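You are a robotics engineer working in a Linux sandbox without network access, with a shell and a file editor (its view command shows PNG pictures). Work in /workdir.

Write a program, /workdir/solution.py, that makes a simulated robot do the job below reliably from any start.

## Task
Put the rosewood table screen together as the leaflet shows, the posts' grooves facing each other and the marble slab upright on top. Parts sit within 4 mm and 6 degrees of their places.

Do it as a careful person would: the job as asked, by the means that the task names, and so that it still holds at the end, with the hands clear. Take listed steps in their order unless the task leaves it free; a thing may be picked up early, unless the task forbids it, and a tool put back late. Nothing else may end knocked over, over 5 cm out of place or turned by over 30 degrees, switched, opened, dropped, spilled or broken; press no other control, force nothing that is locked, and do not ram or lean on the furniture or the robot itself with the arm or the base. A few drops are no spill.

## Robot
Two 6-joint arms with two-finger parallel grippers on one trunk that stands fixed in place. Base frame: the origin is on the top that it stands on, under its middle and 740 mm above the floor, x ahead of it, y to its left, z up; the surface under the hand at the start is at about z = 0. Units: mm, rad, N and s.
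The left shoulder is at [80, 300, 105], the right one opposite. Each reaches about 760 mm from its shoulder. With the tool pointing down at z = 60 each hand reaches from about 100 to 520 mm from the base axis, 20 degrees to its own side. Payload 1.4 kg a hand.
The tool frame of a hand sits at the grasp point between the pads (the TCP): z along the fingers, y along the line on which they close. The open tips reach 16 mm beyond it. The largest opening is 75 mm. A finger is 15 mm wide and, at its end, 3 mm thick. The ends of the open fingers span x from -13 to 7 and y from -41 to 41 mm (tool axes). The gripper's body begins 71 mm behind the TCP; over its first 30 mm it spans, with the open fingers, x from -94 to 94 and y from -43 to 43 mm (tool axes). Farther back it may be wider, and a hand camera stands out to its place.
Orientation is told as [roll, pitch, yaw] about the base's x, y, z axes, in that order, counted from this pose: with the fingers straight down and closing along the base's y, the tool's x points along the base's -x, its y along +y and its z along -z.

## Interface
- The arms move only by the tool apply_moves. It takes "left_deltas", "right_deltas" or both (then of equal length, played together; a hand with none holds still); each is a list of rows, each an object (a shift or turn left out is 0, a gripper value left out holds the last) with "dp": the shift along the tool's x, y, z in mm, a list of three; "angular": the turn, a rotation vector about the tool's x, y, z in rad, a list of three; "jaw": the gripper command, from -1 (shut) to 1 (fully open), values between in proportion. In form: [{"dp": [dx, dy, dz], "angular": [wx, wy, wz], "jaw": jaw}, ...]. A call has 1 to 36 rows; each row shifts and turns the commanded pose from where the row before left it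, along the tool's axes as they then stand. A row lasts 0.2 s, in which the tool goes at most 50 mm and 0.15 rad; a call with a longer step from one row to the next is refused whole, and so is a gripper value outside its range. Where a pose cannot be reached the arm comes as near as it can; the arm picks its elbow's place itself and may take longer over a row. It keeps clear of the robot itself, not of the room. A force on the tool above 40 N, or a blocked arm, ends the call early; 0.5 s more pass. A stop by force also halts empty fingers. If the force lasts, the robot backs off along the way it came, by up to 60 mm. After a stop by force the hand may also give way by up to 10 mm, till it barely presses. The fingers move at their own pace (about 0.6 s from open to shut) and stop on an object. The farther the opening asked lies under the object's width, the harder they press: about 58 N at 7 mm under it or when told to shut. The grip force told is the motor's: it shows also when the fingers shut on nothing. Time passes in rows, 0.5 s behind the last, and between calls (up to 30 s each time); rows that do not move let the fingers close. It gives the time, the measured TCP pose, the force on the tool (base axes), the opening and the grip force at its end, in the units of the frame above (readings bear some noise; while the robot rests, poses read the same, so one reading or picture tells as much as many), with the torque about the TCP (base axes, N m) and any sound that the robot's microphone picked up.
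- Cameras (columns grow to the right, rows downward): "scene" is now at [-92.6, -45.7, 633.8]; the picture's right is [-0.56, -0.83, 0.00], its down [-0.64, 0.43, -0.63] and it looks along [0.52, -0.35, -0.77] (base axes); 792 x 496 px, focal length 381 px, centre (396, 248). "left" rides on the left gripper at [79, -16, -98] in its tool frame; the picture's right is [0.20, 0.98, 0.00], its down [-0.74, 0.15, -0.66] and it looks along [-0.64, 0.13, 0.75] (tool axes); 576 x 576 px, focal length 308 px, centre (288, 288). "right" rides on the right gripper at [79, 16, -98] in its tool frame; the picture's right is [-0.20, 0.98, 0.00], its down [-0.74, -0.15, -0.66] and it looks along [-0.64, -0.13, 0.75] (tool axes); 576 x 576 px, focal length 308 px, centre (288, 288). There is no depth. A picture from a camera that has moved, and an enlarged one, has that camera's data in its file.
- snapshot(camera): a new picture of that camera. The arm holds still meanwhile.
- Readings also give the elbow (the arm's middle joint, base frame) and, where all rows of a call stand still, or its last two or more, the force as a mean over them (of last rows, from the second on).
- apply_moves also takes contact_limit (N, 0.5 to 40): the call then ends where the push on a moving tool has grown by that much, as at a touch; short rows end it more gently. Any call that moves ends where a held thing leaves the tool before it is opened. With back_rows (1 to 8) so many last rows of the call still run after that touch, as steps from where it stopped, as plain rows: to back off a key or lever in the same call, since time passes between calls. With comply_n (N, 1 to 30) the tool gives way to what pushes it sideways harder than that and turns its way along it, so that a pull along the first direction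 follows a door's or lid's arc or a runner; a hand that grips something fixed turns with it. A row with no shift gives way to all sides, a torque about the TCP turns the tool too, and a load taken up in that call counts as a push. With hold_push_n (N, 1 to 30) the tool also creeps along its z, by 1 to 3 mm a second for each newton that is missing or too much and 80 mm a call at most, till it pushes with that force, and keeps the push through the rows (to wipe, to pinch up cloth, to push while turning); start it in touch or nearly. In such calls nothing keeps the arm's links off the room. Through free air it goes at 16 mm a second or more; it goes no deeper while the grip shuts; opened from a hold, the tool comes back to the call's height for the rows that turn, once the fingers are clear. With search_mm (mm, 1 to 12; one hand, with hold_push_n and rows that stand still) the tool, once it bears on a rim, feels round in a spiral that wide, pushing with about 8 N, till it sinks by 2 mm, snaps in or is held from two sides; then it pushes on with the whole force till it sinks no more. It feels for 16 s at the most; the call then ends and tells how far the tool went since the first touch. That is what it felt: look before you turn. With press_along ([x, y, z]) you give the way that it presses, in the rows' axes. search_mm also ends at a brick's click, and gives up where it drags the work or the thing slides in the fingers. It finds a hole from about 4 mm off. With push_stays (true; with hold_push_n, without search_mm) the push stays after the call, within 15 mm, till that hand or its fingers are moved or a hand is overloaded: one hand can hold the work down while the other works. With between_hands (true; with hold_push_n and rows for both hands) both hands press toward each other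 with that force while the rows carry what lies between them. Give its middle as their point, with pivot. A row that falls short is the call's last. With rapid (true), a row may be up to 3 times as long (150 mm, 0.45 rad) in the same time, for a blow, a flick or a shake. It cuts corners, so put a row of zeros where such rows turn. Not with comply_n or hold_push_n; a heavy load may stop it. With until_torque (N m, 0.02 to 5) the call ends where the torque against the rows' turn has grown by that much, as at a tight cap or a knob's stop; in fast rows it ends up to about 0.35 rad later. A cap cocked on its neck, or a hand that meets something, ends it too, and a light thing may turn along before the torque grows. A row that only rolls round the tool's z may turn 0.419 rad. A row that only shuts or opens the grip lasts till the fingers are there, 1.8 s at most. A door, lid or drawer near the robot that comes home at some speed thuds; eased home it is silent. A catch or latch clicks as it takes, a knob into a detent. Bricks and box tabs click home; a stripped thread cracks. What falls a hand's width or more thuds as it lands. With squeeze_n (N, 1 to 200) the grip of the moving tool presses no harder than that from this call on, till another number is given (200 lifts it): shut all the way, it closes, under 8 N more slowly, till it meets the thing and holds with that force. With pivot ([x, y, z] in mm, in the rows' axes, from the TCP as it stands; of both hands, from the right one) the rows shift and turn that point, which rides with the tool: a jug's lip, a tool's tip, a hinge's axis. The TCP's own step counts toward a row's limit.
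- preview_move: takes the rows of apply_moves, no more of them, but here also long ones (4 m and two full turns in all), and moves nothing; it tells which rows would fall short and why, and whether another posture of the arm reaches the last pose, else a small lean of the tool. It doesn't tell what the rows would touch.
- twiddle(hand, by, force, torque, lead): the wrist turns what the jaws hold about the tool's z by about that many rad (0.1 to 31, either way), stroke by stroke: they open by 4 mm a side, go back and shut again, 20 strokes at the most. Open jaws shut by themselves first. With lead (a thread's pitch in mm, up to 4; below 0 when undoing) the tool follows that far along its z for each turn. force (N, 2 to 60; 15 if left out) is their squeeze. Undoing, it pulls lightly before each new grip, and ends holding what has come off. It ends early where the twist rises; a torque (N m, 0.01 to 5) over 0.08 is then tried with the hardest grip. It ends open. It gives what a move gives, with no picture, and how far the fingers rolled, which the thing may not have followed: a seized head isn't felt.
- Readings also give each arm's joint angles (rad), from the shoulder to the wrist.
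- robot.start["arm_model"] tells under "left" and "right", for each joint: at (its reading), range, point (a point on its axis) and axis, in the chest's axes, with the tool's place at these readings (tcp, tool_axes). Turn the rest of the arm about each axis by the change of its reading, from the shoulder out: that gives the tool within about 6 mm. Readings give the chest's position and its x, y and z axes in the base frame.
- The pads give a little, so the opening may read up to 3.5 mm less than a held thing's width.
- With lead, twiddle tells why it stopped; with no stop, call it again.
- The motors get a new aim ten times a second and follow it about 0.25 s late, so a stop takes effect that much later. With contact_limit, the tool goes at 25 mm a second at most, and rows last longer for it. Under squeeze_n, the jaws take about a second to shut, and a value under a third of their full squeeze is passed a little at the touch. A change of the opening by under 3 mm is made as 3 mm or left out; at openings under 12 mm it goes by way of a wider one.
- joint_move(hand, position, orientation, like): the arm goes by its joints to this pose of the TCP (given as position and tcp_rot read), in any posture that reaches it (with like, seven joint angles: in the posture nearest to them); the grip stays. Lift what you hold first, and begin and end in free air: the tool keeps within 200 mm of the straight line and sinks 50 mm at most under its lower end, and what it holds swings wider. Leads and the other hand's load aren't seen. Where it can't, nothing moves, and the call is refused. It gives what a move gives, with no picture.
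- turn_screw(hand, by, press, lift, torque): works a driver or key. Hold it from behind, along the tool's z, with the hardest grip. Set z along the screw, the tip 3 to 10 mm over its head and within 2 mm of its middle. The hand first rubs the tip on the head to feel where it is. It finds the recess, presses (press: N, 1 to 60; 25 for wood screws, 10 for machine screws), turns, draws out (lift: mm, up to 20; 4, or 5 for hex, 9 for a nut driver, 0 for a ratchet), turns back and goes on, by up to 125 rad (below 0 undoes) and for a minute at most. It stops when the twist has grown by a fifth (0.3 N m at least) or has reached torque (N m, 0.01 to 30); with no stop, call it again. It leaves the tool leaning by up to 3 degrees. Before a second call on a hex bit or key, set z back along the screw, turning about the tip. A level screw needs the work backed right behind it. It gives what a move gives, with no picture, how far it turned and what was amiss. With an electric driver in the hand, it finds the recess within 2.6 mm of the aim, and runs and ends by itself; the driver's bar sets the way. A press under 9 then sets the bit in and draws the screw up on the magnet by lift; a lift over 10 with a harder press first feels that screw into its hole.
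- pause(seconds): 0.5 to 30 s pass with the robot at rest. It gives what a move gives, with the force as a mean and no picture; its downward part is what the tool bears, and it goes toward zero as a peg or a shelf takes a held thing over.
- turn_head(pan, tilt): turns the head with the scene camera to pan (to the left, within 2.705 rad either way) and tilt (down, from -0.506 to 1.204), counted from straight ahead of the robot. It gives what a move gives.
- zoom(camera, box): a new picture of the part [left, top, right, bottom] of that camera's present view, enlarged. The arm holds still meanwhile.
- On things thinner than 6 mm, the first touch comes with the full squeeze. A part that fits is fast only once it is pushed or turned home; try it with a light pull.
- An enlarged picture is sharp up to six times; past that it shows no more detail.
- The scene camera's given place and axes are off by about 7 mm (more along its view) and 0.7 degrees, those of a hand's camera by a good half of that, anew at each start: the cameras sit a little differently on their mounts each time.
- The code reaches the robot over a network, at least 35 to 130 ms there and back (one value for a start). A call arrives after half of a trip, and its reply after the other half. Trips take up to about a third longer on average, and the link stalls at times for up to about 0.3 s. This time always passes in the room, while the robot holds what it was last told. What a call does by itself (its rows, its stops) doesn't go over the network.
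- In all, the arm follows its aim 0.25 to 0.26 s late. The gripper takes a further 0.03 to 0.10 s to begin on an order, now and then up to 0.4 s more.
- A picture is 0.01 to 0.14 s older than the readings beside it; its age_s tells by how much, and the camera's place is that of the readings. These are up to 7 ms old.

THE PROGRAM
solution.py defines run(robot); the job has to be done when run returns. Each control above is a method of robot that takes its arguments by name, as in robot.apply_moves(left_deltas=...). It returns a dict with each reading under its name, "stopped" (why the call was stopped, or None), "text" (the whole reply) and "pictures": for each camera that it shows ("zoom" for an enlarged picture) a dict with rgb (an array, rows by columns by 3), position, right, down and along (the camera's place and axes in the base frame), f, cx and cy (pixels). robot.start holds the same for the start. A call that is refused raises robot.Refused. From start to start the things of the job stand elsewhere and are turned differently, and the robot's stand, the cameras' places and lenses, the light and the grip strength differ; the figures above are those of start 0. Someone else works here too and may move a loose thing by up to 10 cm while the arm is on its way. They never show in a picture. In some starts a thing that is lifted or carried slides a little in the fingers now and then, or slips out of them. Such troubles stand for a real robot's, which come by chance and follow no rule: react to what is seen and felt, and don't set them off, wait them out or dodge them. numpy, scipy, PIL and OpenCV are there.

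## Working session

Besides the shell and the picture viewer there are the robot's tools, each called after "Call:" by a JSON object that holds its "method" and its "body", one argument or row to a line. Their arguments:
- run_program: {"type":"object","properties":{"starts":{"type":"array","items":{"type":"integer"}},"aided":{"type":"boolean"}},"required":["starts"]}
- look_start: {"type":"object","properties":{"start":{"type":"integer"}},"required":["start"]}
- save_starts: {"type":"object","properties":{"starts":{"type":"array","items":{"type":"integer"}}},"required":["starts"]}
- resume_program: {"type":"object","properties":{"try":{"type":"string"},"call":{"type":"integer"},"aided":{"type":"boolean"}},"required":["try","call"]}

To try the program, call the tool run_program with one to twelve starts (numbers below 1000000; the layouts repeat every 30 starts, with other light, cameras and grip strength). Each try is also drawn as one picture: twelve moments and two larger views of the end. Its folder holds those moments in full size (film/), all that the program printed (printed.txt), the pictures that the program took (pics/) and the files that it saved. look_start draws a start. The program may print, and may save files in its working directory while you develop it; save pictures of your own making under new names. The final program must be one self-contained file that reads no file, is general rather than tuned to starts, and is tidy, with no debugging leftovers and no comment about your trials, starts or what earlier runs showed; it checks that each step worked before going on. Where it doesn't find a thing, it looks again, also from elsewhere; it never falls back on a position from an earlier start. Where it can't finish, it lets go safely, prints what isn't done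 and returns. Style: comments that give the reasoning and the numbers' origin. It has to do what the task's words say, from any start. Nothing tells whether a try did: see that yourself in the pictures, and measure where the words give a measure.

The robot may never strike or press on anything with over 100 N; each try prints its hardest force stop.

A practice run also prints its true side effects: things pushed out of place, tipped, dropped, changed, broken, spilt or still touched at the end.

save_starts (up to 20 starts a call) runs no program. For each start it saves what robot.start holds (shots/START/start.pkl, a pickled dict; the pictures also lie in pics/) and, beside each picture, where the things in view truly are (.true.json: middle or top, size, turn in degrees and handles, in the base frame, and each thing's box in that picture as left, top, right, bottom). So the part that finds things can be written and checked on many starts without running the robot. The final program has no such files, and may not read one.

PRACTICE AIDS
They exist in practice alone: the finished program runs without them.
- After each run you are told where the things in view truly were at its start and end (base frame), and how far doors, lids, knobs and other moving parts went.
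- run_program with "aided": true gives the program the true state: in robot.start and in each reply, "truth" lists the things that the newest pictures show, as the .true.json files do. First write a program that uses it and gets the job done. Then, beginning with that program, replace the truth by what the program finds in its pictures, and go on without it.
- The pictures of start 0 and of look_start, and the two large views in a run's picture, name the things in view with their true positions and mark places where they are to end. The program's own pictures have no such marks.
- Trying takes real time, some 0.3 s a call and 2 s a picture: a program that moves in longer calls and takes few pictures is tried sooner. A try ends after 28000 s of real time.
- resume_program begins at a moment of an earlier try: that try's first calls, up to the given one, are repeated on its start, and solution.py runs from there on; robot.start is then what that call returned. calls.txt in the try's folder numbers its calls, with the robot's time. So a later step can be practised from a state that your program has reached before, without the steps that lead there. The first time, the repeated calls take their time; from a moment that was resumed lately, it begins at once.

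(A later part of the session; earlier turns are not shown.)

View /tmp/a.png

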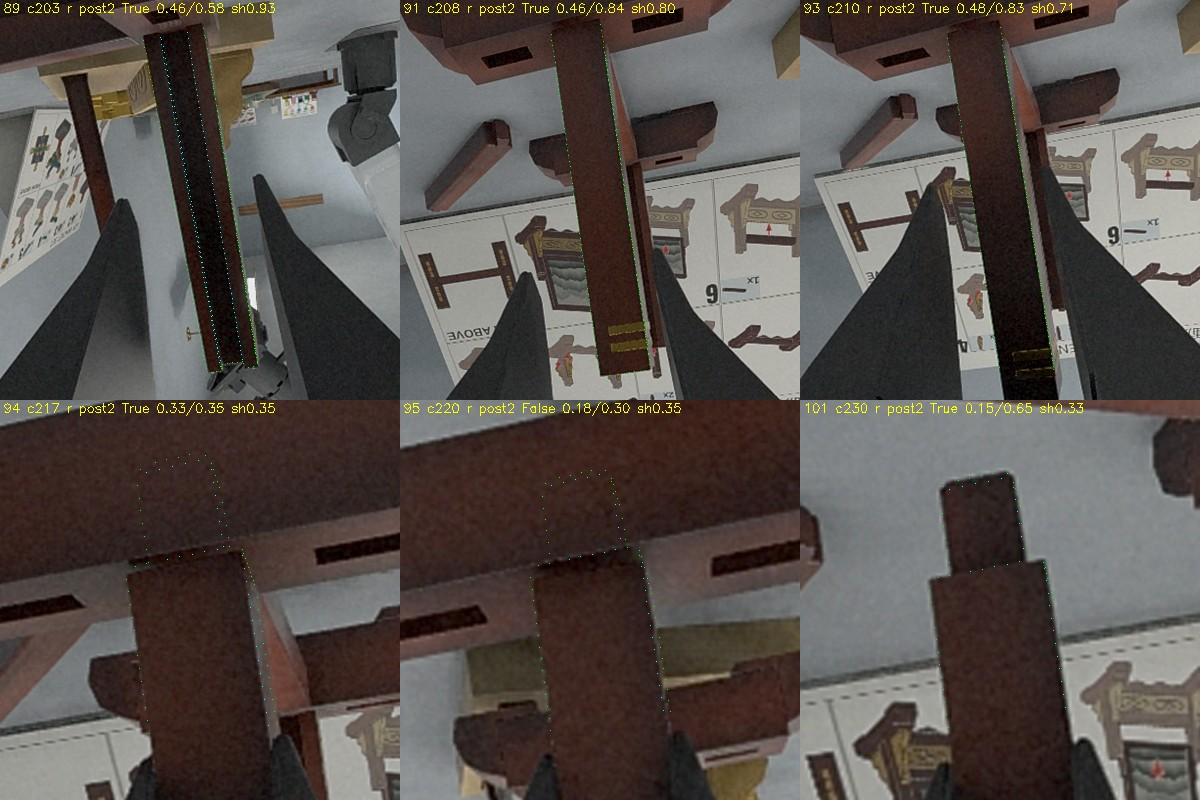

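```bash
cd /workdir; wc -c src/*.py dev/*.py; cat src/a_geometry.py src/b_parts.py src/c_body.py
```

```text
  9482 src/a_geometry.py
  5385 src/b_parts.py
  6608 src/c_body.py
  8724 src/d_belief.py
 15809 src/e_vision.py
  4157 src/f_grasps.py
 28967 src/g_plan.py
  7734 src/h_arm.py
 13034 src/i_eyes.py
 16898 src/j_job.py
  2131 dev/b1.py
  3504 dev/b2.py
   525 dev/build.py
  1835 dev/c1.py
  1932 dev/c2.py
116798 dev/core.py
  8335 dev/dbg.py
  2519 dev/e1.py
  2744 dev/e2.py
  1278 dev/e3.py
  1529 dev/e4.py
   513 dev/ed.py
   967 dev/f1.py
   898 dev/f2.py
   749 dev/f3.py
   768 dev/f4.py
  3295 dev/k0.py
   854 dev/kin0.py
  1307 dev/lay.py
  1718 dev/m0.py
  1905 dev/m1.py
   752 dev/ov.py
   724 dev/pl.py
   200 dev/rp.py
   368 dev/so.py
   858 dev/t1.py
  1343 dev/t10.py
  1307 dev/t11.py
   842 dev/t2.py
   969 dev/t3.py
  1067 dev/t4.py
  1832 dev/t5.py
   853 dev/t6.py
   548 dev/t7.py
  1361 dev/t8.py
  2329 dev/t9.py
   537 dev/u.py
  7463 dev/v0.py
  1592 dev/x_fric.py
  1156 dev/x_stiff.py
299003 total
"""Put the rosewood table screen together.

The leaflet's order is: stand, two posts, four brackets, panel, cross rail, marble slab.  Every
joint has about 0.5 mm of play and a chamfer of about 1.5 mm, while the arms' readings are off by
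up to 20 mm.  So the program
  - fits edge models of the parts to pictures, and feeds the fits to one Kalman filter that holds
    the poses of the parts together with the errors of the arms and cameras;
  - plans each step (arm, grasp, way) against a relief of the table, and shifts or turns the stand
    where the wrists could not reach a seat otherwise;
  - lets each part down by position alone: the arms are so soft that an aim a few millimetres
    below a touch presses with a few newtons;
  - looks at each result, and plans the next step from what it sees.

Units are mm, rad and N.  A pose is a 4 x 4 matrix; a twist is three shifts and a rotation vector.
"""
import functools
import itertools
from collections import namedtuple

import cv2
import numpy as np
from scipy.spatial import ConvexHull
from scipy.spatial.transform import Rotation

DEG = np.pi / 180
X, Y, Z = 0, 1, 2
UP = np.array([0.0, 0, 1])


class Trouble(Exception):
    """A step has gone wrong; what to do next has to be planned afresh."""


# ---------------------------------------------------------------------------------------------
# Rigid motions
# ---------------------------------------------------------------------------------------------

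def shift(x=0.0, y=0.0, z=0.0):
    """Pose of a pure shift; arrays give an array of poses."""
    place = np.stack(np.broadcast_arrays(x, y, z), -1)
    pose = np.tile(np.eye(4), place.shape[:-1] + (1, 1))
    pose[..., :3, 3] = place
    return pose


def turn(axis, angle):
    """Pose of a pure turn about a coordinate axis; an array gives an array of poses."""
    pose = np.tile(np.eye(4), np.shape(angle) + (1, 1))
    i, j = (axis + 1) % 3, (axis + 2) % 3
    pose[..., i, i] = pose[..., j, j] = np.cos(angle)
    pose[..., j, i] = np.sin(angle)
    pose[..., i, j] = -np.sin(angle)
    return pose


def make_pose(rotation, place=(0, 0, 0)):
    pose = np.eye(4)
    pose[:3, :3], pose[:3, 3] = rotation, place
    return pose


def twist(motion):
    return make_pose(cv2.Rodrigues(np.array(motion[3:], float))[0], motion[:3])


def untwist(pose):
    return np.r_[pose[:3, 3], Rotation.from_matrix(pose[:3, :3]).as_rotvec()]


def inverse(pose):
    return make_pose(pose[:3, :3].T, -pose[:3, :3].T @ pose[:3, 3])


def apply(pose, points):
    """The points moved by a pose, or by each of an array of poses."""
    return points @ np.swapaxes(pose[..., :3, :3], -1, -2) + pose[..., None, :3, 3]


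def adjoint(pose):
    """Matrix that carries a twist from the pose's own frame to its parent's."""
    rotation = pose[:3, :3]
    return np.block([[rotation, np.cross(pose[:3, 3], rotation.T).T], [np.zeros((3, 3)), rotation]])


def gap(a, b):
    """Distance and angle between two poses."""
    motion = untwist(inverse(a) @ b)
    return np.linalg.norm(motion[:3]), np.linalg.norm(motion[3:])


def straight(a, b, step, angle=0.1):
    """Poses on the straight way from a to b, without a, at most a step and an angle apart."""
    motion = untwist(inverse(a) @ b)
    count = int(max(np.linalg.norm(motion[:3]) / step, np.linalg.norm(motion[3:]) / angle)) + 1
    return np.array([a @ twist(motion * k / count) for k in range(1, count + 1)])


def unit(vectors):
    return vectors / (np.linalg.norm(vectors, axis=-1, keepdims=True) + 1e-12)


# ---------------------------------------------------------------------------------------------
# Shapes: unions of convex solids, each given by its corners
# ---------------------------------------------------------------------------------------------

def box(xs, ys, zs):
    return np.array(list(itertools.product(xs, ys, zs)), float)


def prism(outline, axis, ends):
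    return np.array([np.insert(np.array(p, float), axis, end) for end in ends for p in outline])


def rod(centre, radius, axis, ends):
    """Eight-sided stand-in for a cylinder."""
    angles = (np.arange(8) + 0.5) * np.pi / 4
    return prism(centre + radius * np.c_[np.cos(angles), np.sin(angles)], axis, ends)


def chamfered(half_x, half_y, zs, below=(0, 0), above=(0, 0)):
    """Upright bar whose ends are chamfered by (width, height)."""
    levels = {(zs[0], below[0]), (zs[0] + below[1], 0), (zs[1] - above[1], 0), (zs[1], above[0])}
    return np.vstack([box((cut - half_x, half_x - cut), (cut - half_y, half_y - cut), [z])
                      for z, cut in sorted(levels)])


def both(solids, axis):
    """The solids and their mirror images."""
    return solids + [solid * (1 - 2 * np.eye(3)[axis]) for solid in solids]


def faces_of(solids):
    """Outward face planes, an array of solids by faces by 4, filled up with repeats."""
    found = []
    for solid in solids:
        planes = ConvexHull(solid).equations
        same = np.abs(planes[:, None] - planes).max(2) < 1e-5
        found.append(planes[~np.tril(same, -1).any(1)])
    most = max(map(len, found))
    return np.array([planes[np.arange(most) % len(planes)] for planes in found])


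class Body:
    """Solids with their faces, and a skin of points about a step apart for clearance checks."""

    def __init__(self, solids, step):
        self.solids, self.faces = solids, faces_of(solids)
        self.corners = np.vstack(solids)
        self.centre = (self.corners.min(0) + self.corners.max(0)) / 2
        self.radius = np.linalg.norm(self.corners - self.centre, axis=1).max()
        points = []
        for solid in solids:
            for a, b, c in solid[ConvexHull(solid).simplices]:
                n = int(2 * max(np.linalg.norm(side) for side in (a - b, b - c, c - a)) / step) + 1
                i, j = np.tril_indices(n + 1)
                points.append(a + np.outer(i, b - a) / n + np.outer(j, c - b) / n)
        points = np.vstack(points)
        thinned = points[np.unique(points // step, axis=0, return_index=True)[1]]
        self.skin = np.vstack([self.corners, thinned])

    def holds(self, points, grow=0.0):
        return ((self.faces[..., :3] @ points.T + self.faces[..., 3:]).max(1) < grow).any(0)

    def hides(self, eye, points, grow=0.0, beyond=1.0):
        """Whether it meets the lines of sight to the points, lengthened `beyond` times."""
        hidden = np.zeros(len(points), bool)
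        near = np.linalg.norm(np.cross(unit(points - eye), self.centre - eye), axis=1)
        near = near < self.radius + 2 * grow
        if near.any():
            rate = self.faces[..., :3] @ (points[near] - eye).T
            rate[np.abs(rate) < 1e-9] = 1e-9
            cross = (grow - self.faces[..., :3] @ eye - self.faces[..., 3])[..., None] / rate
            enters = np.where(rate < 0, cross, 0).max(1)
            leaves = np.where(rate > 0, cross, beyond).min(1)
            hidden[near] = (np.maximum(enters, 0) < np.minimum(leaves, beyond)).any(0)
        return hidden


class Shape(Body):
    """A thing's body, with sample points along the edges that a camera can see.

    `holes` add the rims of mortises.  Edges of the solids numbered in `rounded` show only where
    they are the outline.
    """

    def __init__(self, solids, colour, holes=(), rounded=(), step=2.0):
        super().__init__(solids, 3 * step)
        self.colour = colour
        samples = []
        for number, solid in enumerate([*solids, *holes]):
            planes = faces_of([solid])[0]
            on = np.abs(solid @ planes[:, :3].T + planes[:, 3]) < 1e-5
            for i, j in itertools.combinations(range(len(solid)), 2):
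                length = np.linalg.norm(solid[j] - solid[i])
                if (on[i] & on[j]).sum() >= 2 and length > 2.4:
                    way = (solid[j] - solid[i]) / length
                    count = max(1, round((length - 1.5) / step))
                    for along in 0.75 + (np.arange(count) + 0.5) / count * (length - 1.5):
                        samples.append([*(solid[i] + along * way), *way, count, number in rounded])
        samples = np.array(samples)
        # Where solids join flush there is no edge: half of a small circle round it is material.
        points, ways = samples[:, :3], samples[:, 3:6]
        across = unit(np.cross(ways, [0.31, 0.57, 0.76]))
        circle = np.vstack([points + 0.1 * (np.cos(a) * across + np.sin(a) * np.cross(ways, across))
                            for a in np.arange(36) * 10 * DEG])
        material = self.holds(circle) & ~Body(holes, 10).holds(circle) if holes else self.holds(circle)
        filled = material.reshape(36, -1).mean(0)
        samples = samples[(np.abs(filled - 0.5) > 0.06) & (filled > 0.05) & (filled < 0.9)]
        self.points, self.ways = samples[:, :3], samples[:, 3:6]
        self.siblings, self.rounded = samples[:, 6], samples[:, 7] > 0

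    def seen_from(self, eye):
        """Which samples show from the eye, and which of them are on the outline."""
        sight = unit(self.points - eye)
        across = np.cross(sight, self.ways)
        shown = (np.linalg.norm(across, axis=1) > 0.3) & ~self.hides(eye, self.points - 0.5 * sight)
        outline = np.zeros(len(shown), bool)
        points, across = self.points[shown], 0.3 * unit(across[shown])
        outline[shown] = (self.hides(eye, points + across, beyond=3)
                          != self.hides(eye, points - across, beyond=3))
        return shown & (outline | ~self.rounded), outline


# ---------------------------------------------------------------------------------------------
# The kit.  All sizes were measured in enlarged pictures of the parts, to about 0.2 mm.
# ---------------------------------------------------------------------------------------------

FOOT_TOP = 27.6        # height of the stand's feet and beam
POST_X = 78.0          # centre mortises, from the middle of the stand
BRACKET_Y = 29.0       # outer mortises, from the middle of a foot
POST_LENGTH = 125.0    # above the shoulder
PANEL_HEIGHT = 38.4
RAIL_HEIGHT = 16.0
SLAB_HEIGHT = 165.0
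HOLDER_TOP = 20.8
SLOT_DEPTH = 14.8
LEAFLET_TOP = (135.0, 265.0)    # its upper edge, behind and above the lower one


def stand_shape():
    """x along the beam, origin on the table."""
    width = (64.1, 92.0)
    end = prism([(47.8, 0), (63.3, 0), (63.3, 9), (60.9, 16.7), (47.8, 24)], X, width)
    foot = [box(width, (-47.8, 47.8), (3.9, FOOT_TOP))]
    foot += both([end, box(width, (34.5, 47.8), (0, 3.9))], Y)
    beam = box((-64.1, 64.1), (-8.8, 8.8), (14, FOOT_TOP))
    mortises = [box((-6.25, 6.25), (-6.25, 6.25), (9, FOOT_TOP)) + [POST_X, 0, 0]]
    mortises += both([box((-4.25, 4.25), (-9.25, 9.25), (13, FOOT_TOP)) + [POST_X, BRACKET_Y, 0]], Y)
    return Shape(both(foot, X) + [beam], 'rosewood', holes=both(mortises, X))


def post_shape():
    """Upright, groove toward +x, origin at the shoulder above the square tenon."""
    length = (0, POST_LENGTH)
    return Shape([box((-9, 4), (-10, 10), length), *both([box((4, 9), (4.5, 10), length)], Y),
                  chamfered(6, 6, (-18, 0), below=(1.5, 2))], 'rosewood')


def bracket_shape():
    """Upright, straight edge toward +x, origin at the shoulder above the tenon."""
    carved = [(-16.5, 0), (-17.5, 7), (-13.5, 14.5), (-5.8, 20.5), (-5.5, 31), (-2, 40), (6, 45),
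              (7, 55), (11.5, 62), (17.9, 62.7)]
    slices = [prism([low, high, (18, high[1]), (18, low[1])], Y, (-4, 4))
              for low, high in zip(carved, carved[1:])]
    return Shape(slices + [chamfered(9, 4, (-14, 0), below=(1.3, 2))], 'boxwood')


def panel_shape():
    """x along it, origin under its middle (as for the rail and the slab)."""
    return Shape([chamfered(73.5, 4, (0, PANEL_HEIGHT), (1.3, 2.5), (1.3, 2.5))], 'boxwood')


def rail_shape():
    section = [(y * side, z) for side in (-1, 1) for y, z in ((7.8, 0), (9, 1.2), (9, 14.8), (7.8, 16))]
    return Shape([prism(section, X, (-68.2, 68.2)),
                  chamfered(73.5, 4, (0, RAIL_HEIGHT), (1.3, 2), (1.3, 2))], 'rosewood', rounded=[0])


def slab_shape():
    return Shape([box((-67.8, 67.8), (-7, 7), (0, SLAB_HEIGHT)),
                  chamfered(73.5, 4, (0, 70), below=(1.3, 2.5))], 'rosewood')


def holder_shape():
    """x from the brackets toward the slab, origin on the table under the panel."""
    return Shape([box((-71.7, 64.6), (-86, 86), (0, HOLDER_TOP))], 'boxwood')


def leaflet_shape():
    """An easel, y away from the reader, origin under the middle of its front edge."""
    ridge = [np.multiply(LEAFLET_TOP, k / 6) for k in range(7)] + [(193, 0)]
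    slices = [np.unique(prism([a, b, (b[0], 0), (a[0], 0)], X, (-210, 210)), axis=0)
              for a, b in zip(ridge, ridge[1:])]
    return Shape(slices, 'paper', step=8.0)


SHAPES = {'stand': stand_shape(), 'post': post_shape(), 'bracket': bracket_shape(),
          'panel': panel_shape(), 'rail': rail_shape(), 'slab': slab_shape(),
          'holder': holder_shape(), 'leaflet': leaflet_shape()}


def kind_of(name):
    """Things and seats of one kind are told apart by a number: 'post1', 'post2'."""
    return name.rstrip('0123456789')


def shape_of(name):
    return SHAPES[kind_of(name)]


# How things rest on the table, with the middle of their footprint over the origin.
RESTS = {'post': [shift(53.5, 0, 9) @ turn(Y, -90 * DEG)], 'bracket': [shift(z=14)],
         **{kind: [np.eye(4)] for kind in ('stand', 'rail', 'holder', 'leaflet')}}

# Where the parts stand in the holder as it is delivered.
SLOTS = {**{f'bracket{n + 1}': shift(-48, y, HOLDER_TOP) for n, y in enumerate((-60, -20, 20, 60))},
         'panel': shift(0, 0, 6) @ turn(Z, 90 * DEG), 'slab': shift(46.4, 0, 6) @ turn(Z, 90 * DEG)}

# Where they belong on the stand: grooves and straight edges face inward.
SEATS = {'post1': shift(POST_X, 0, FOOT_TOP) @ turn(Z, np.pi), 'post2': shift(-POST_X, 0, FOOT_TOP),
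         **{f'bracket{n + 1}': shift(x * POST_X, y * BRACKET_Y, FOOT_TOP) @ turn(Z, -y * 90 * DEG)
            for n, (x, y) in enumerate(((1, 1), (-1, 1), (1, -1), (-1, -1)))},
         'panel': shift(z=FOOT_TOP), 'rail': shift(z=FOOT_TOP + PANEL_HEIGHT),
         'slab': shift(z=FOOT_TOP + PANEL_HEIGHT + RAIL_HEIGHT)}
ORDER = ('post', 'bracket', 'panel', 'rail', 'slab')

# How far a part travels from the mouth of its mortise or grooves down to its seat.
TRAVEL = {'post': 18.0, 'bracket': 14.0, 'panel': POST_LENGTH, 'rail': POST_LENGTH - PANEL_HEIGHT,
          'slab': POST_LENGTH - PANEL_HEIGHT - RAIL_HEIGHT}

# In N, from how far the arm sags under them.
WEIGHTS = {'stand': 2.5, 'post': 0.4, 'bracket': 0.1, 'panel': 0.4, 'rail': 0.4, 'slab': 3.0}

# Turns that leave a part as it was.
HALF_TURN = turn(Z, np.pi)
BOTH_WAYS = np.array([np.eye(4), HALF_TURN])
SYMMETRIES = {'post': BOTH_WAYS[:1], 'bracket': BOTH_WAYS[:1], 'panel': BOTH_WAYS, 'rail': BOTH_WAYS, 'slab': BOTH_WAYS}


# ---------------------------------------------------------------------------------------------
# The robot's body.  Link lengths and joint ranges are those of robot.start["arm_model"]; the
# angles here are counted as yaw, shoulder, elbow, wrist pitch, wrist side and roll.
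# ---------------------------------------------------------------------------------------------

SIDES = ('right', 'left')
WIDEST = 75.0
JOINT_LOW = np.array([-2.58, -1.536, 0.035, -1.536, -1.536, -2.059])
JOINT_HIGH = np.array([2.58, 2.059, 3.054, 1.536, 1.536, 2.059])
JOINT_AXES = (Z, Y, Y, Y, X, Z)
SHOULDER, UPPER_ARM, FOREARM, WRIST_DROP = (20.0, 105.0), 264.0, (245.0, 60.0), 74.0
WRIST_TO_TCP = np.array([44.0, 0, 166.25])
PARKED = np.array([0, -0.35, 1.4, 1.4, 0, 0])    # drawn in, with the hand 300 mm up
FINGERS_DOWN = turn(Y, np.pi)    # the tool's orientation at roll, pitch and yaw 0


class Linkage:
    """An arm's kinematics, given where its base stands and what its joint readings are off by.

    Joint readings `q` and poses may also be arrays of them.
    """

    def __init__(self, side, base, offsets=0.0):
        self.side, self.base, self.offsets = side, base, offsets

    def links(self, q):
        """Poses of turret, upper arm, forearm, the three wrist links and the tool."""
        q = q + self.offsets
        turret = self.base @ turn(Z, q[..., 0])
        upper = turret @ shift(SHOULDER[0], 0, SHOULDER[1]) @ turn(Y, q[..., 1])
        fore = upper @ shift(z=UPPER_ARM) @ turn(Y, q[..., 2] - np.pi / 2)
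        pitch = fore @ shift(FOREARM[0], 0, FOREARM[1]) @ turn(Y, q[..., 3] - np.pi / 2)
        sway = pitch @ shift(z=-WRIST_DROP) @ turn(X, q[..., 4])
        roll = sway @ turn(Z, q[..., 5])
        return turret, upper, fore, pitch, sway, roll, roll @ FINGERS_DOWN @ shift(*WRIST_TO_TCP)

    def tool(self, q):
        return self.links(q)[-1]

    def joints(self, pose):
        """Joint readings for a pose of the tool; NaN where it is too near or too far."""
        pose = inverse(self.base) @ pose
        rotation = pose[..., :3, :3]
        x, y, z = np.moveaxis(pose[..., :3, 3] - rotation @ WRIST_TO_TCP, -1, 0)
        yaw = np.arctan2(y, x)
        cos, sin = np.cos(yaw)[..., None], np.sin(yaw)[..., None]
        outward = cos * rotation[..., 0, :] + sin * rotation[..., 1, :]
        sideways = cos * rotation[..., 1, :] - sin * rotation[..., 0, :]
        sway = np.arcsin(np.clip(sideways[..., 2], -1, 1))
        pitch = np.arctan2(-outward[..., 2], -rotation[..., 2, 2])
        roll = np.arctan2(-sideways[..., 0], sideways[..., 1])
        out = np.hypot(x, y) - SHOULDER[0] + WRIST_DROP * np.sin(pitch)
        up = z - SHOULDER[1] + WRIST_DROP * np.cos(pitch)
        fore, span = np.hypot(*FOREARM), np.hypot(out, up)
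        # Nearly stretched, or with the wrist close to the turret's axis, the arm is hard to steer.
        span = np.where((span < 0.985 * (UPPER_ARM + fore)) & (np.hypot(x, y) > 110), span, np.nan)
        at_shoulder = np.clip((UPPER_ARM ** 2 + span ** 2 - fore ** 2) / (2 * UPPER_ARM * span), -1, 1)
        at_elbow = np.clip((UPPER_ARM ** 2 + fore ** 2 - span ** 2) / (2 * UPPER_ARM * fore), -1, 1)
        shoulder = np.arctan2(out, up) - np.arccos(at_shoulder)
        elbow = np.pi - np.arccos(at_elbow) + np.arctan2(FOREARM[1], FOREARM[0])
        return np.stack([yaw, shoulder, elbow, pitch + np.pi - shoulder - elbow, sway, roll], -1) - self.offsets

    def between(self, start, goal, step, angle=0.12):
        """Joints from start (left out) to goal, so close that the tool keeps to step and angle."""
        tools = self.tool(np.linspace(start, goal, 11))
        gaps = np.array([gap(a, b) for a, b in zip(tools, tools[1:])])
        return np.linspace(start, goal, int(10 * (gaps / [step, angle]).max()) + 2)[1:]

    def bodies(self, q, opening):
        """The moving bodies with their poses in the base frame."""
        links = self.links(q)
        return ([(body, links[-1] @ pose) for body, pose in hand_bodies(self.side, opening)]
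                + [(body, links[link]) for link, body in LINKS.items()])


NOMINAL = {'right': Linkage('right', shift(60, -300)), 'left': Linkage('left', shift(60, 300))}


def slack(q):
    """Angle to the nearest end of a joint's range; negative where the pose is out of reach."""
    return np.nan_to_num(np.minimum(q - JOINT_LOW, JOINT_HIGH - q).min(-1), nan=-1.0)


def leaning(azimuth, tilt, roll=0):
    """Tool whose fingers point down and, by the tilt, toward the azimuth (all in degrees).

    With roll 0 the camera is on the side opposite the azimuth: the low side, if tilt > 0.
    """
    return turn(Z, azimuth * DEG) @ turn(Y, -tilt * DEG) @ FINGERS_DOWN @ turn(Z, roll * DEG)


def finger_body(sign):
    """A finger in the tool frame, shut; from sections (z, x of the sloping back edge, thickness)."""
    pieces = (((17, -13, 3), (-10, -40, 9), (-28, -58, 16)),
              ((-28, -58, 16), (-44, -80, 32), (-50, -95, 33), (-60, -95, 33)))
    return Body([np.vstack([box((back, 6), (0, sign * thick), [z]) for z, back, thick in sections])
                 for sections in pieces], 5)


def camera_body(y):
    stalk = np.vstack([box([-20], (-4, 4), (-121, -111)), box([84], (y - 5, y + 5), (-109, -99))])
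    return Body([stalk, rod((85, -105), 14.5, Y, (y - 12, y + 12))], 6)


# Outlines of the hand and the links, measured in pictures and rounded outward.
FINGERS = {sign: finger_body(sign) for sign in (1, -1)}
PALM = Body([box((-95, 6), (-43, 43), (-75, -55)), box((-95, -70), (-14, 14), (-100, -75)),
             rod((-44, 0), 32, Z, (-190, -75))], 8)
CAMERAS = {'right': camera_body(17.5), 'left': camera_body(-17.5)}
TURRET = Body([rod((0, 0), 50, Z, (0, 140)), box((-32, 42), (-102, 102), (0, 8))], 30)
TRUNK = Body([rod((-5, 0), 58, Z, (0, 40)), rod((-15, 0), 45, Z, (0, 300))], 30)
LINKS = {1: Body([rod((0, 0), 38, Z, (-30, 230)), rod((0, UPPER_ARM), 44, Y, (-48, 48))], 25),
         2: Body([np.vstack([box((-25, 40), (-45, 45), (0, 80)), box([110], (-40, 40), (30, 90))]),
                  rod((0, FOREARM[1]), 34, X, (110, 280))], 25),
         3: Body([box((-38, 38), (-40, 40), (-74, 36)), rod((0, -WRIST_DROP), 37, X, (-40, 88))], 20)}


def hand_bodies(side, opening):
    """The bodies of a hand with their poses in the tool frame."""
    return ([(finger, shift(y=sign * opening / 2)) for sign, finger in FINGERS.items()]
            + [(PALM, np.eye(4)), (CAMERAS[side], np.eye(4))])


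@functools.lru_cache(None)
def hand_skin(side, opening):
    return np.vstack([apply(pose, body.skin) for body, pose in hand_bodies(side, opening)])
```

```bash
cd /workdir; cat src/d_belief.py src/h_arm.py
```

```text
# ---------------------------------------------------------------------------------------------
# What is believed: where things are, and how the robot's readings err
# ---------------------------------------------------------------------------------------------

# A joint's true angle is its reading plus these terms.  Each row gives the spread, in degrees,
# for the six joints; the sizes come from fitting the terms to many views of a thing at rest.
JOINT_TERMS = DEG * np.array([
    [0.6, 0.6, 0.8, 2.2, 1.8, 1.8],           # a fixed offset
    [0.0, 0.05, 0.08, 0.3, 0.3, 0.3],         # bending, per N m of the weight's torque
    [0.0, 0.15, 0.0, 0.15, 0.15, 0.1],        # play, taken up on the side of that torque
    [0.07, 0.05, 0.05, 0.07, 0.07, 0.15],     # play, taken up by the last motion
    [0.1, 0.1, 0.15, 0.25, 0.2, 0.15],        # per rad away from the working posture
    [0.1, 0.07, 0.09, 0.15, 0.12, 0.15]])     # the rest, which holds only near one posture
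USUAL_BENDING = DEG * np.array([0, 0.04, 0.14, 0.45, 0, 0])
WORKING_POSTURE = np.array([0, 0.3, 1.6, 0.8, 0, 0])
REST_RANGE = 0.6       # rad of joint motion over which that rest is forgotten
# Rough weights in N: (link, weight, place in the link's frame).
LINK_WEIGHTS = ((1, 13.7, (0, 0, 132)), (2, 9.8, (122, 0, 30)), (3, 4.4, (0, 0, -74)),
                (4, 3.9, (0, 0, -30)), (6, 5.9, (-39, 0, -81)))
NO_LOAD = (0.0, (0, 0, 0))    # weight of a held thing, and its place in the tool frame


def spread(shifts, degrees):
    """Covariance of a twist from standard deviations along and about the axes."""
    return np.diag(np.r_[np.ones(3) * shifts, np.ones(3) * degrees * DEG] ** 2)


def on_table(name, pose, millimetres, degrees):
    """Covariance, in its own frame, of a thing that can only shift and turn on the table."""
    into = adjoint(make_pose(pose[:3, :3].T, shape_of(name).centre))
    return into @ spread([millimetres, millimetres, 0.1], np.array([0.05, 0.05, degrees])) @ into.T


class Belief:
    """An error-state Kalman filter over a tree of frames.

    Cameras and things are nodes with a pose relative to a parent: the base (None), a hand, the
    head, the holder or the stand.  A hand's pose follows from its arm's base, the joint readings
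    and the error terms above.  One fit of a thing in a picture corrects everything on the way between the two.
    """

    def __init__(self):
        self.cov = np.zeros((0, 0))
        self.slots, self.parent, self.local = {}, {}, {}
        self.terms, self.joints, self.lag, self.opening, self.load = {}, {}, {}, {}, {}
        for side in SIDES:
            self.reset(side, np.diag(JOINT_TERMS.ravel() ** 2))
            self.terms[side] = np.zeros(JOINT_TERMS.shape)
            self.terms[side][1] = USUAL_BENDING
            self.lag[side], self.load[side] = np.zeros(6), NO_LOAD
            # An arm's base was found up to 17 mm and 1 degree from where the readings have it.
            self.put(f'{side} base', None, NOMINAL[side].base, spread([12, 12, 5], np.array([0.4, 0.8, 0.2])))

    def reset(self, name, cov):
        """Forget how the name's error was tied to the others, and give it this covariance."""
        if name not in self.slots:
            self.slots[name] = slice(len(self.cov), len(self.cov) + len(cov))
            self.cov = np.pad(self.cov, (0, len(cov)))
        slot = self.slots[name]
        self.cov[slot], self.cov[:, slot] = 0, 0
        self.cov[slot, slot] = cov

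    def put(self, name, parent, pose, cov):
        self.parent[name], self.local[name] = parent, pose
        self.reset(name, cov)

    def drop(self, name):
        for member in self.family(name):
            del self.parent[member], self.local[member]

    def loosen(self, name, cov):
        self.cov[self.slots[name], self.slots[name]] += cov

    def things(self):
        return [name for name in self.parent if kind_of(name) in SHAPES]

    def family(self, name):
        return [name] + [other for other in self.things() if self.parent[other] == name]

    def scene(self):
        """Poses in the base frame of all things that are not in a hand."""
        return {name: self.pose(name) for name in self.things() if self.parent[name] not in SIDES}

    def read_arm(self, side, joints, aimed, opening):
        """Take in new readings of an arm, and the joint angles that it was aimed at."""
        moved = np.linalg.norm(joints - self.joints.get(side, joints))
        keep = np.exp(-moved / REST_RANGE)
        rest = slice(self.slots[side].stop - 6, self.slots[side].stop)
        self.terms[side][-1] *= keep
        self.cov[rest] *= keep
        self.cov[:, rest] *= keep
        self.cov[rest, rest] += (1 - keep ** 2) * np.diag(JOINT_TERMS[-1] ** 2)
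        self.joints[side], self.opening[side] = joints, opening
        self.lag[side] = np.tanh(np.nan_to_num(aimed - joints) / 0.004)

    def factors(self, side, q):
        """What each error term is multiplied by at these joint readings."""
        links = NOMINAL[side].links(q)
        weights = (*LINK_WEIGHTS, (6, *self.load[side]))
        torque = np.zeros(6)
        for link, weight, place in weights:
            point = links[link][:3] @ [*place, 1]
            for joint in range(min(link + 1, 6)):
                arm, axis = point - links[joint][:3, 3], links[joint][:3, JOINT_AXES[joint]]
                torque[joint] += weight * (arm[0] * axis[1] - arm[1] * axis[0]) / 1000
        return np.array([np.ones(6), torque, np.tanh(torque / 0.04), self.lag[side],
                         q - WORKING_POSTURE, np.ones(6)])

    def linkage(self, side, near=WORKING_POSTURE):
        """The arm's true kinematics near a posture."""
        return Linkage(side, self.local[f'{side} base'], (self.terms[side] * self.factors(side, near)).sum(0))

    def frame(self, name):
        """Pose in the base frame, and its twist there for each error of the state."""
        if name is None:
            return np.eye(4), np.zeros((6, len(self.cov)))
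        if name in SIDES:
            q, rates = self.joints[name], self.frame(f'{name} base')[1]
            factors, links = self.factors(name, q), self.linkage(name, q).links(q)
            axes = np.array([adjoint(link)[:, 3 + axis] for link, axis in zip(links, JOINT_AXES)]).T
            rates[:, self.slots[name]] = np.hstack([axes * row for row in factors])
            return links[-1], rates
        pose, rates = self.frame(self.parent[name])
        pose = pose @ self.local[name]
        rates[:, self.slots[name]] = adjoint(pose)
        return pose, rates

    def pose(self, name):
        if name is None:
            return np.eye(4)
        if name in SIDES:
            return self.linkage(name, self.joints[name]).tool(self.joints[name])
        return self.pose(self.parent[name]) @ self.local[name]

    def relative(self, observer, name):
        """The name's pose as seen from the observer, and its own-frame twist for each error."""
        (near, near_rates), (far, far_rates) = self.frame(observer), self.frame(name)
        return inverse(near) @ far, adjoint(inverse(far)) @ (far_rates - near_rates)

    def doubt(self, observer, name):
        """Covariance of that relative pose."""
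        rates = self.relative(observer, name)[1]
        return rates @ self.cov @ rates.T

    def observe(self, observer, name, measured, information):
        """Iterated Kalman update with a measured relative pose and its information matrix."""
        applied = np.zeros(len(self.cov))
        for _ in range(3):
            pose, rates = self.relative(observer, name)
            linked = self.cov @ rates.T
            gain = linked @ np.linalg.solve(np.eye(6) + information @ rates @ linked, information)
            step = gain @ (untwist(inverse(pose) @ measured) + rates @ applied) - applied
            applied += step
            for node in self.parent:
                self.local[node] = self.local[node] @ twist(step[self.slots[node]])
            for side in SIDES:
                self.terms[side] += step[self.slots[side]].reshape(JOINT_TERMS.shape)
        self.cov -= gain @ linked.T
        self.cov = (self.cov + self.cov.T) / 2

    def bodies(self):
        """Name, body and pose of everything that can stand in a camera's way."""
        found = [(name, shape_of(name), self.pose(name)) for name in self.things()]
        for side in SIDES:
            q = self.joints[side]
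            found += [(side, *piece) for piece in self.linkage(side, q).bodies(q, self.opening[side])]
        return found + [('trunk', *piece) for piece in self.fixed_bodies()]

    def fixed_bodies(self):
        return [(TRUNK, np.eye(4))] + [(TURRET, self.local[f'{side} base']) for side in SIDES]


# ---------------------------------------------------------------------------------------------
# Moving an arm
# ---------------------------------------------------------------------------------------------

MOST_ROWS = 36
CREEP = 3.0            # mm a row; at this even pace the joints' friction stays the same
RUN_UP = 12.0          # mm of such motion after which the friction has settled
# N mm per rad, from pressing on the table.  The wrist is little more than a hinge.
STIFFNESS = np.array([80e3, 80e3, 80e3, 8e3, 8e3, 8e3])


class Arm:
    """Goals are true poses of the tool.  The aim sent to the motors differs from the goal by the
    believed error of the readings, and by a lead that makes up for friction and sag."""

    def __init__(self, robot, belief, side):
        self.robot, self.belief, self.side, self.nominal = robot, belief, side, NOMINAL[side]
        self.aim, self.aim_known = self.reading(robot.start), False
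        self.lead, self.squeezing = np.zeros(6), False
        self.mirror = np.array([-1, 1, 1, 1, -1, -1]) if side == 'left' else np.ones(6)
        self.note(robot.start)
        # At the start the fingertips are within some millimetres of where they are read.
        belief.observe(None, side, self.aim, np.diag([1, 1, 1, 0, 0, 0]) / 4.0 ** 2)

    def reading(self, reply):
        rotation = Rotation.from_euler('xyz', reply[f'{self.side}_tcp_rot']).as_matrix()
        return make_pose(rotation, reply[f'{self.side}_position']) @ FINGERS_DOWN

    def note(self, reply):
        """Take in a reply.  Joint and tool readings bear separate noise, so both are used."""
        told = np.array(reply[f'{self.side}_joint angles'])
        told = self.mirror * np.r_[told[[0, 1, 3, 4]], np.pi / 2 - told[5], -told[6]]
        solved = self.nominal.joints(self.reading(reply))
        self.note_joints(told if np.isnan(solved).any() else (told + solved) / 2,
                         reply[f'{self.side}_gripper_width'])

    def note_joints(self, joints, opening):
        self.belief.read_arm(self.side, joints, self.nominal.joints(self.aim), opening)

    def pose(self):
        return self.belief.pose(self.side)

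    def joints(self):
        return self.belief.joints[self.side]

    def opening(self):
        return self.belief.opening[self.side]

    def order(self, control, **arguments):
        try:
            reply = getattr(self.robot, control)(**arguments)
        except self.robot.Refused as refusal:
            self.aim, self.aim_known = self.nominal.tool(self.joints()), False
            raise Trouble(f'the {self.side} arm refused a move: {refusal}') from None
        if reply['stopped']:
            self.aim, self.aim_known = self.reading(reply), False
        self.note(reply)
        if reply['stopped']:
            raise Trouble(f"the {self.side} arm was {reply['stopped']}")

    def play(self, rows):
        self.order('apply_moves', **{f'{self.side}_deltas': rows})

    def send(self, corners, step):
        """Move the aim straight through these poses, at this many mm a row or less."""
        corners = [self.aim, *corners]
        aims = [aim for a, b in zip(corners, corners[1:]) for aim in straight(a, b, step, min(step / 100, 0.14))]
        for first in range(0, len(aims), MOST_ROWS):
            rows = []
            for aim in aims[first:first + MOST_ROWS]:
                motion, self.aim = untwist(inverse(self.aim) @ aim), aim
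                rows.append({'dp': motion[:3].tolist(), 'angular': motion[3:].tolist()})
            self.play(rows)

    def set_opening(self, opening):
        self.squeezing = opening == 0
        self.play([{'jaw': 2 * opening / WIDEST - 1}])

    def joints_for(self, goal):
        """What the joints will read when the tool is truly at the goal."""
        q = self.joints()
        for _ in range(2):
            q = self.belief.linkage(self.side, q).joints(goal)
            if slack(q) < -0.02:
                raise Trouble(f'a pose is out of reach of the {self.side} arm')
        return q

    def bracing(self, q, newtons, point):
        """The lead with which this point of the tool pushes straight up, without moving."""
        links = self.nominal.links(q)
        point = links[-1][:3] @ [*point, 1]
        return newtons / STIFFNESS * [np.cross(link[:3, axis], point - link[:3, 3])[2]
                                      for link, axis in zip(links, JOINT_AXES)]

    def aim_for(self, goal, push=0.0, point=(0, 0, 0)):
        q = self.joints_for(goal)
        q = q + self.lead + self.bracing(q, *self.belief.load[self.side]) - self.bracing(q, push, point)
        return self.nominal.tool(np.clip(q, JOINT_LOW + 0.005, JOINT_HIGH - 0.005))

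    def line(self, goals, step=CREEP, push=0.0, point=(0, 0, 0)):
        """Go straight to one goal or through several, at this many mm a row, pushing a point down."""
        self.send([self.aim_for(goal, push, point) for goal in np.reshape(goals, (-1, 4, 4))], step)

    def swing(self, goal):
        """Go to these joint readings, all joints evenly; only for free air."""
        self.lead = np.zeros(6)
        way = [q + self.bracing(q, *self.belief.load[self.side]) for q in self.nominal.between(self.joints(), goal, 30)]
        way = np.clip(way, JOINT_LOW + 0.005, JOINT_HIGH - 0.005)
        self.send(self.nominal.tool(way), 40.0)
        # Rows only add to the robot's own aim, which is not told; a joint move sets it outright.
        if not self.aim_known or np.abs(goal - self.joints()).max() > 0.1:
            goal = way[-1] * self.mirror
            self.aim_known = True
            self.order('joint_move', hand=self.side, position=self.aim[:3, 3].tolist(),
                       orientation=Rotation.from_matrix((self.aim @ FINGERS_DOWN)[:3, :3]).as_euler('xyz').tolist(),
                       like=[goal[0], goal[1], 0.0, goal[2], goal[3], np.pi / 2 - goal[4], -goal[5]])

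    def travel(self, space, q, skin, margins):
        """Go round the obstacles to these joint angles, keeping the widest margin that allows it."""
        for margin in margins:
            corners = space.route(self.joints(), q, skin, margin)
            if corners:
                for corner in corners:
                    self.swing(corner)
                return True
        return False

    def miss(self, goal, point=(0, 0, 0)):
        """From where this point of the tool is, to where it should be."""
        return (goal - self.pose())[:3] @ [*point, 1]

    def learn(self, goal, share=1.0):
        """Add a share of what the joints fall short of the goal to the lead."""
        self.lead = np.clip(self.lead + share * (self.joints_for(goal) - self.joints()), -0.06, 0.06)

    def turn_back(self):
        """Friction changes sides when the motion does."""
        self.lead *= -0.5

    def settle(self, goal, back, tolerance, point=(0, 0, 0)):
        """Come to the goal from the direction `back`, until the point is true across that direction.

        Friction holds the joints up to 2 mm short, on the side they came from.  Arriving just as
        the arm will go on makes that shortfall repeat, so that the lead can take it out.  Every
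        move also scatters by up to 1 mm, so later rounds count for less.
        """
        behind = shift(*RUN_UP * unit(back)) @ goal
        for share in (1.0, 0.7, 0.5, 0.5):
            start, end = self.aim_for(behind), self.aim_for(goal)
            self.send([start, *straight(start, end, CREEP + 0.1)], 8.0)
            miss = self.miss(goal, point)
            close = np.linalg.norm(np.cross(miss, unit(back))) < tolerance and np.linalg.norm(miss) < 2 * tolerance
            self.learn(goal, 0.5 if close else share)
            if close:
                return
```

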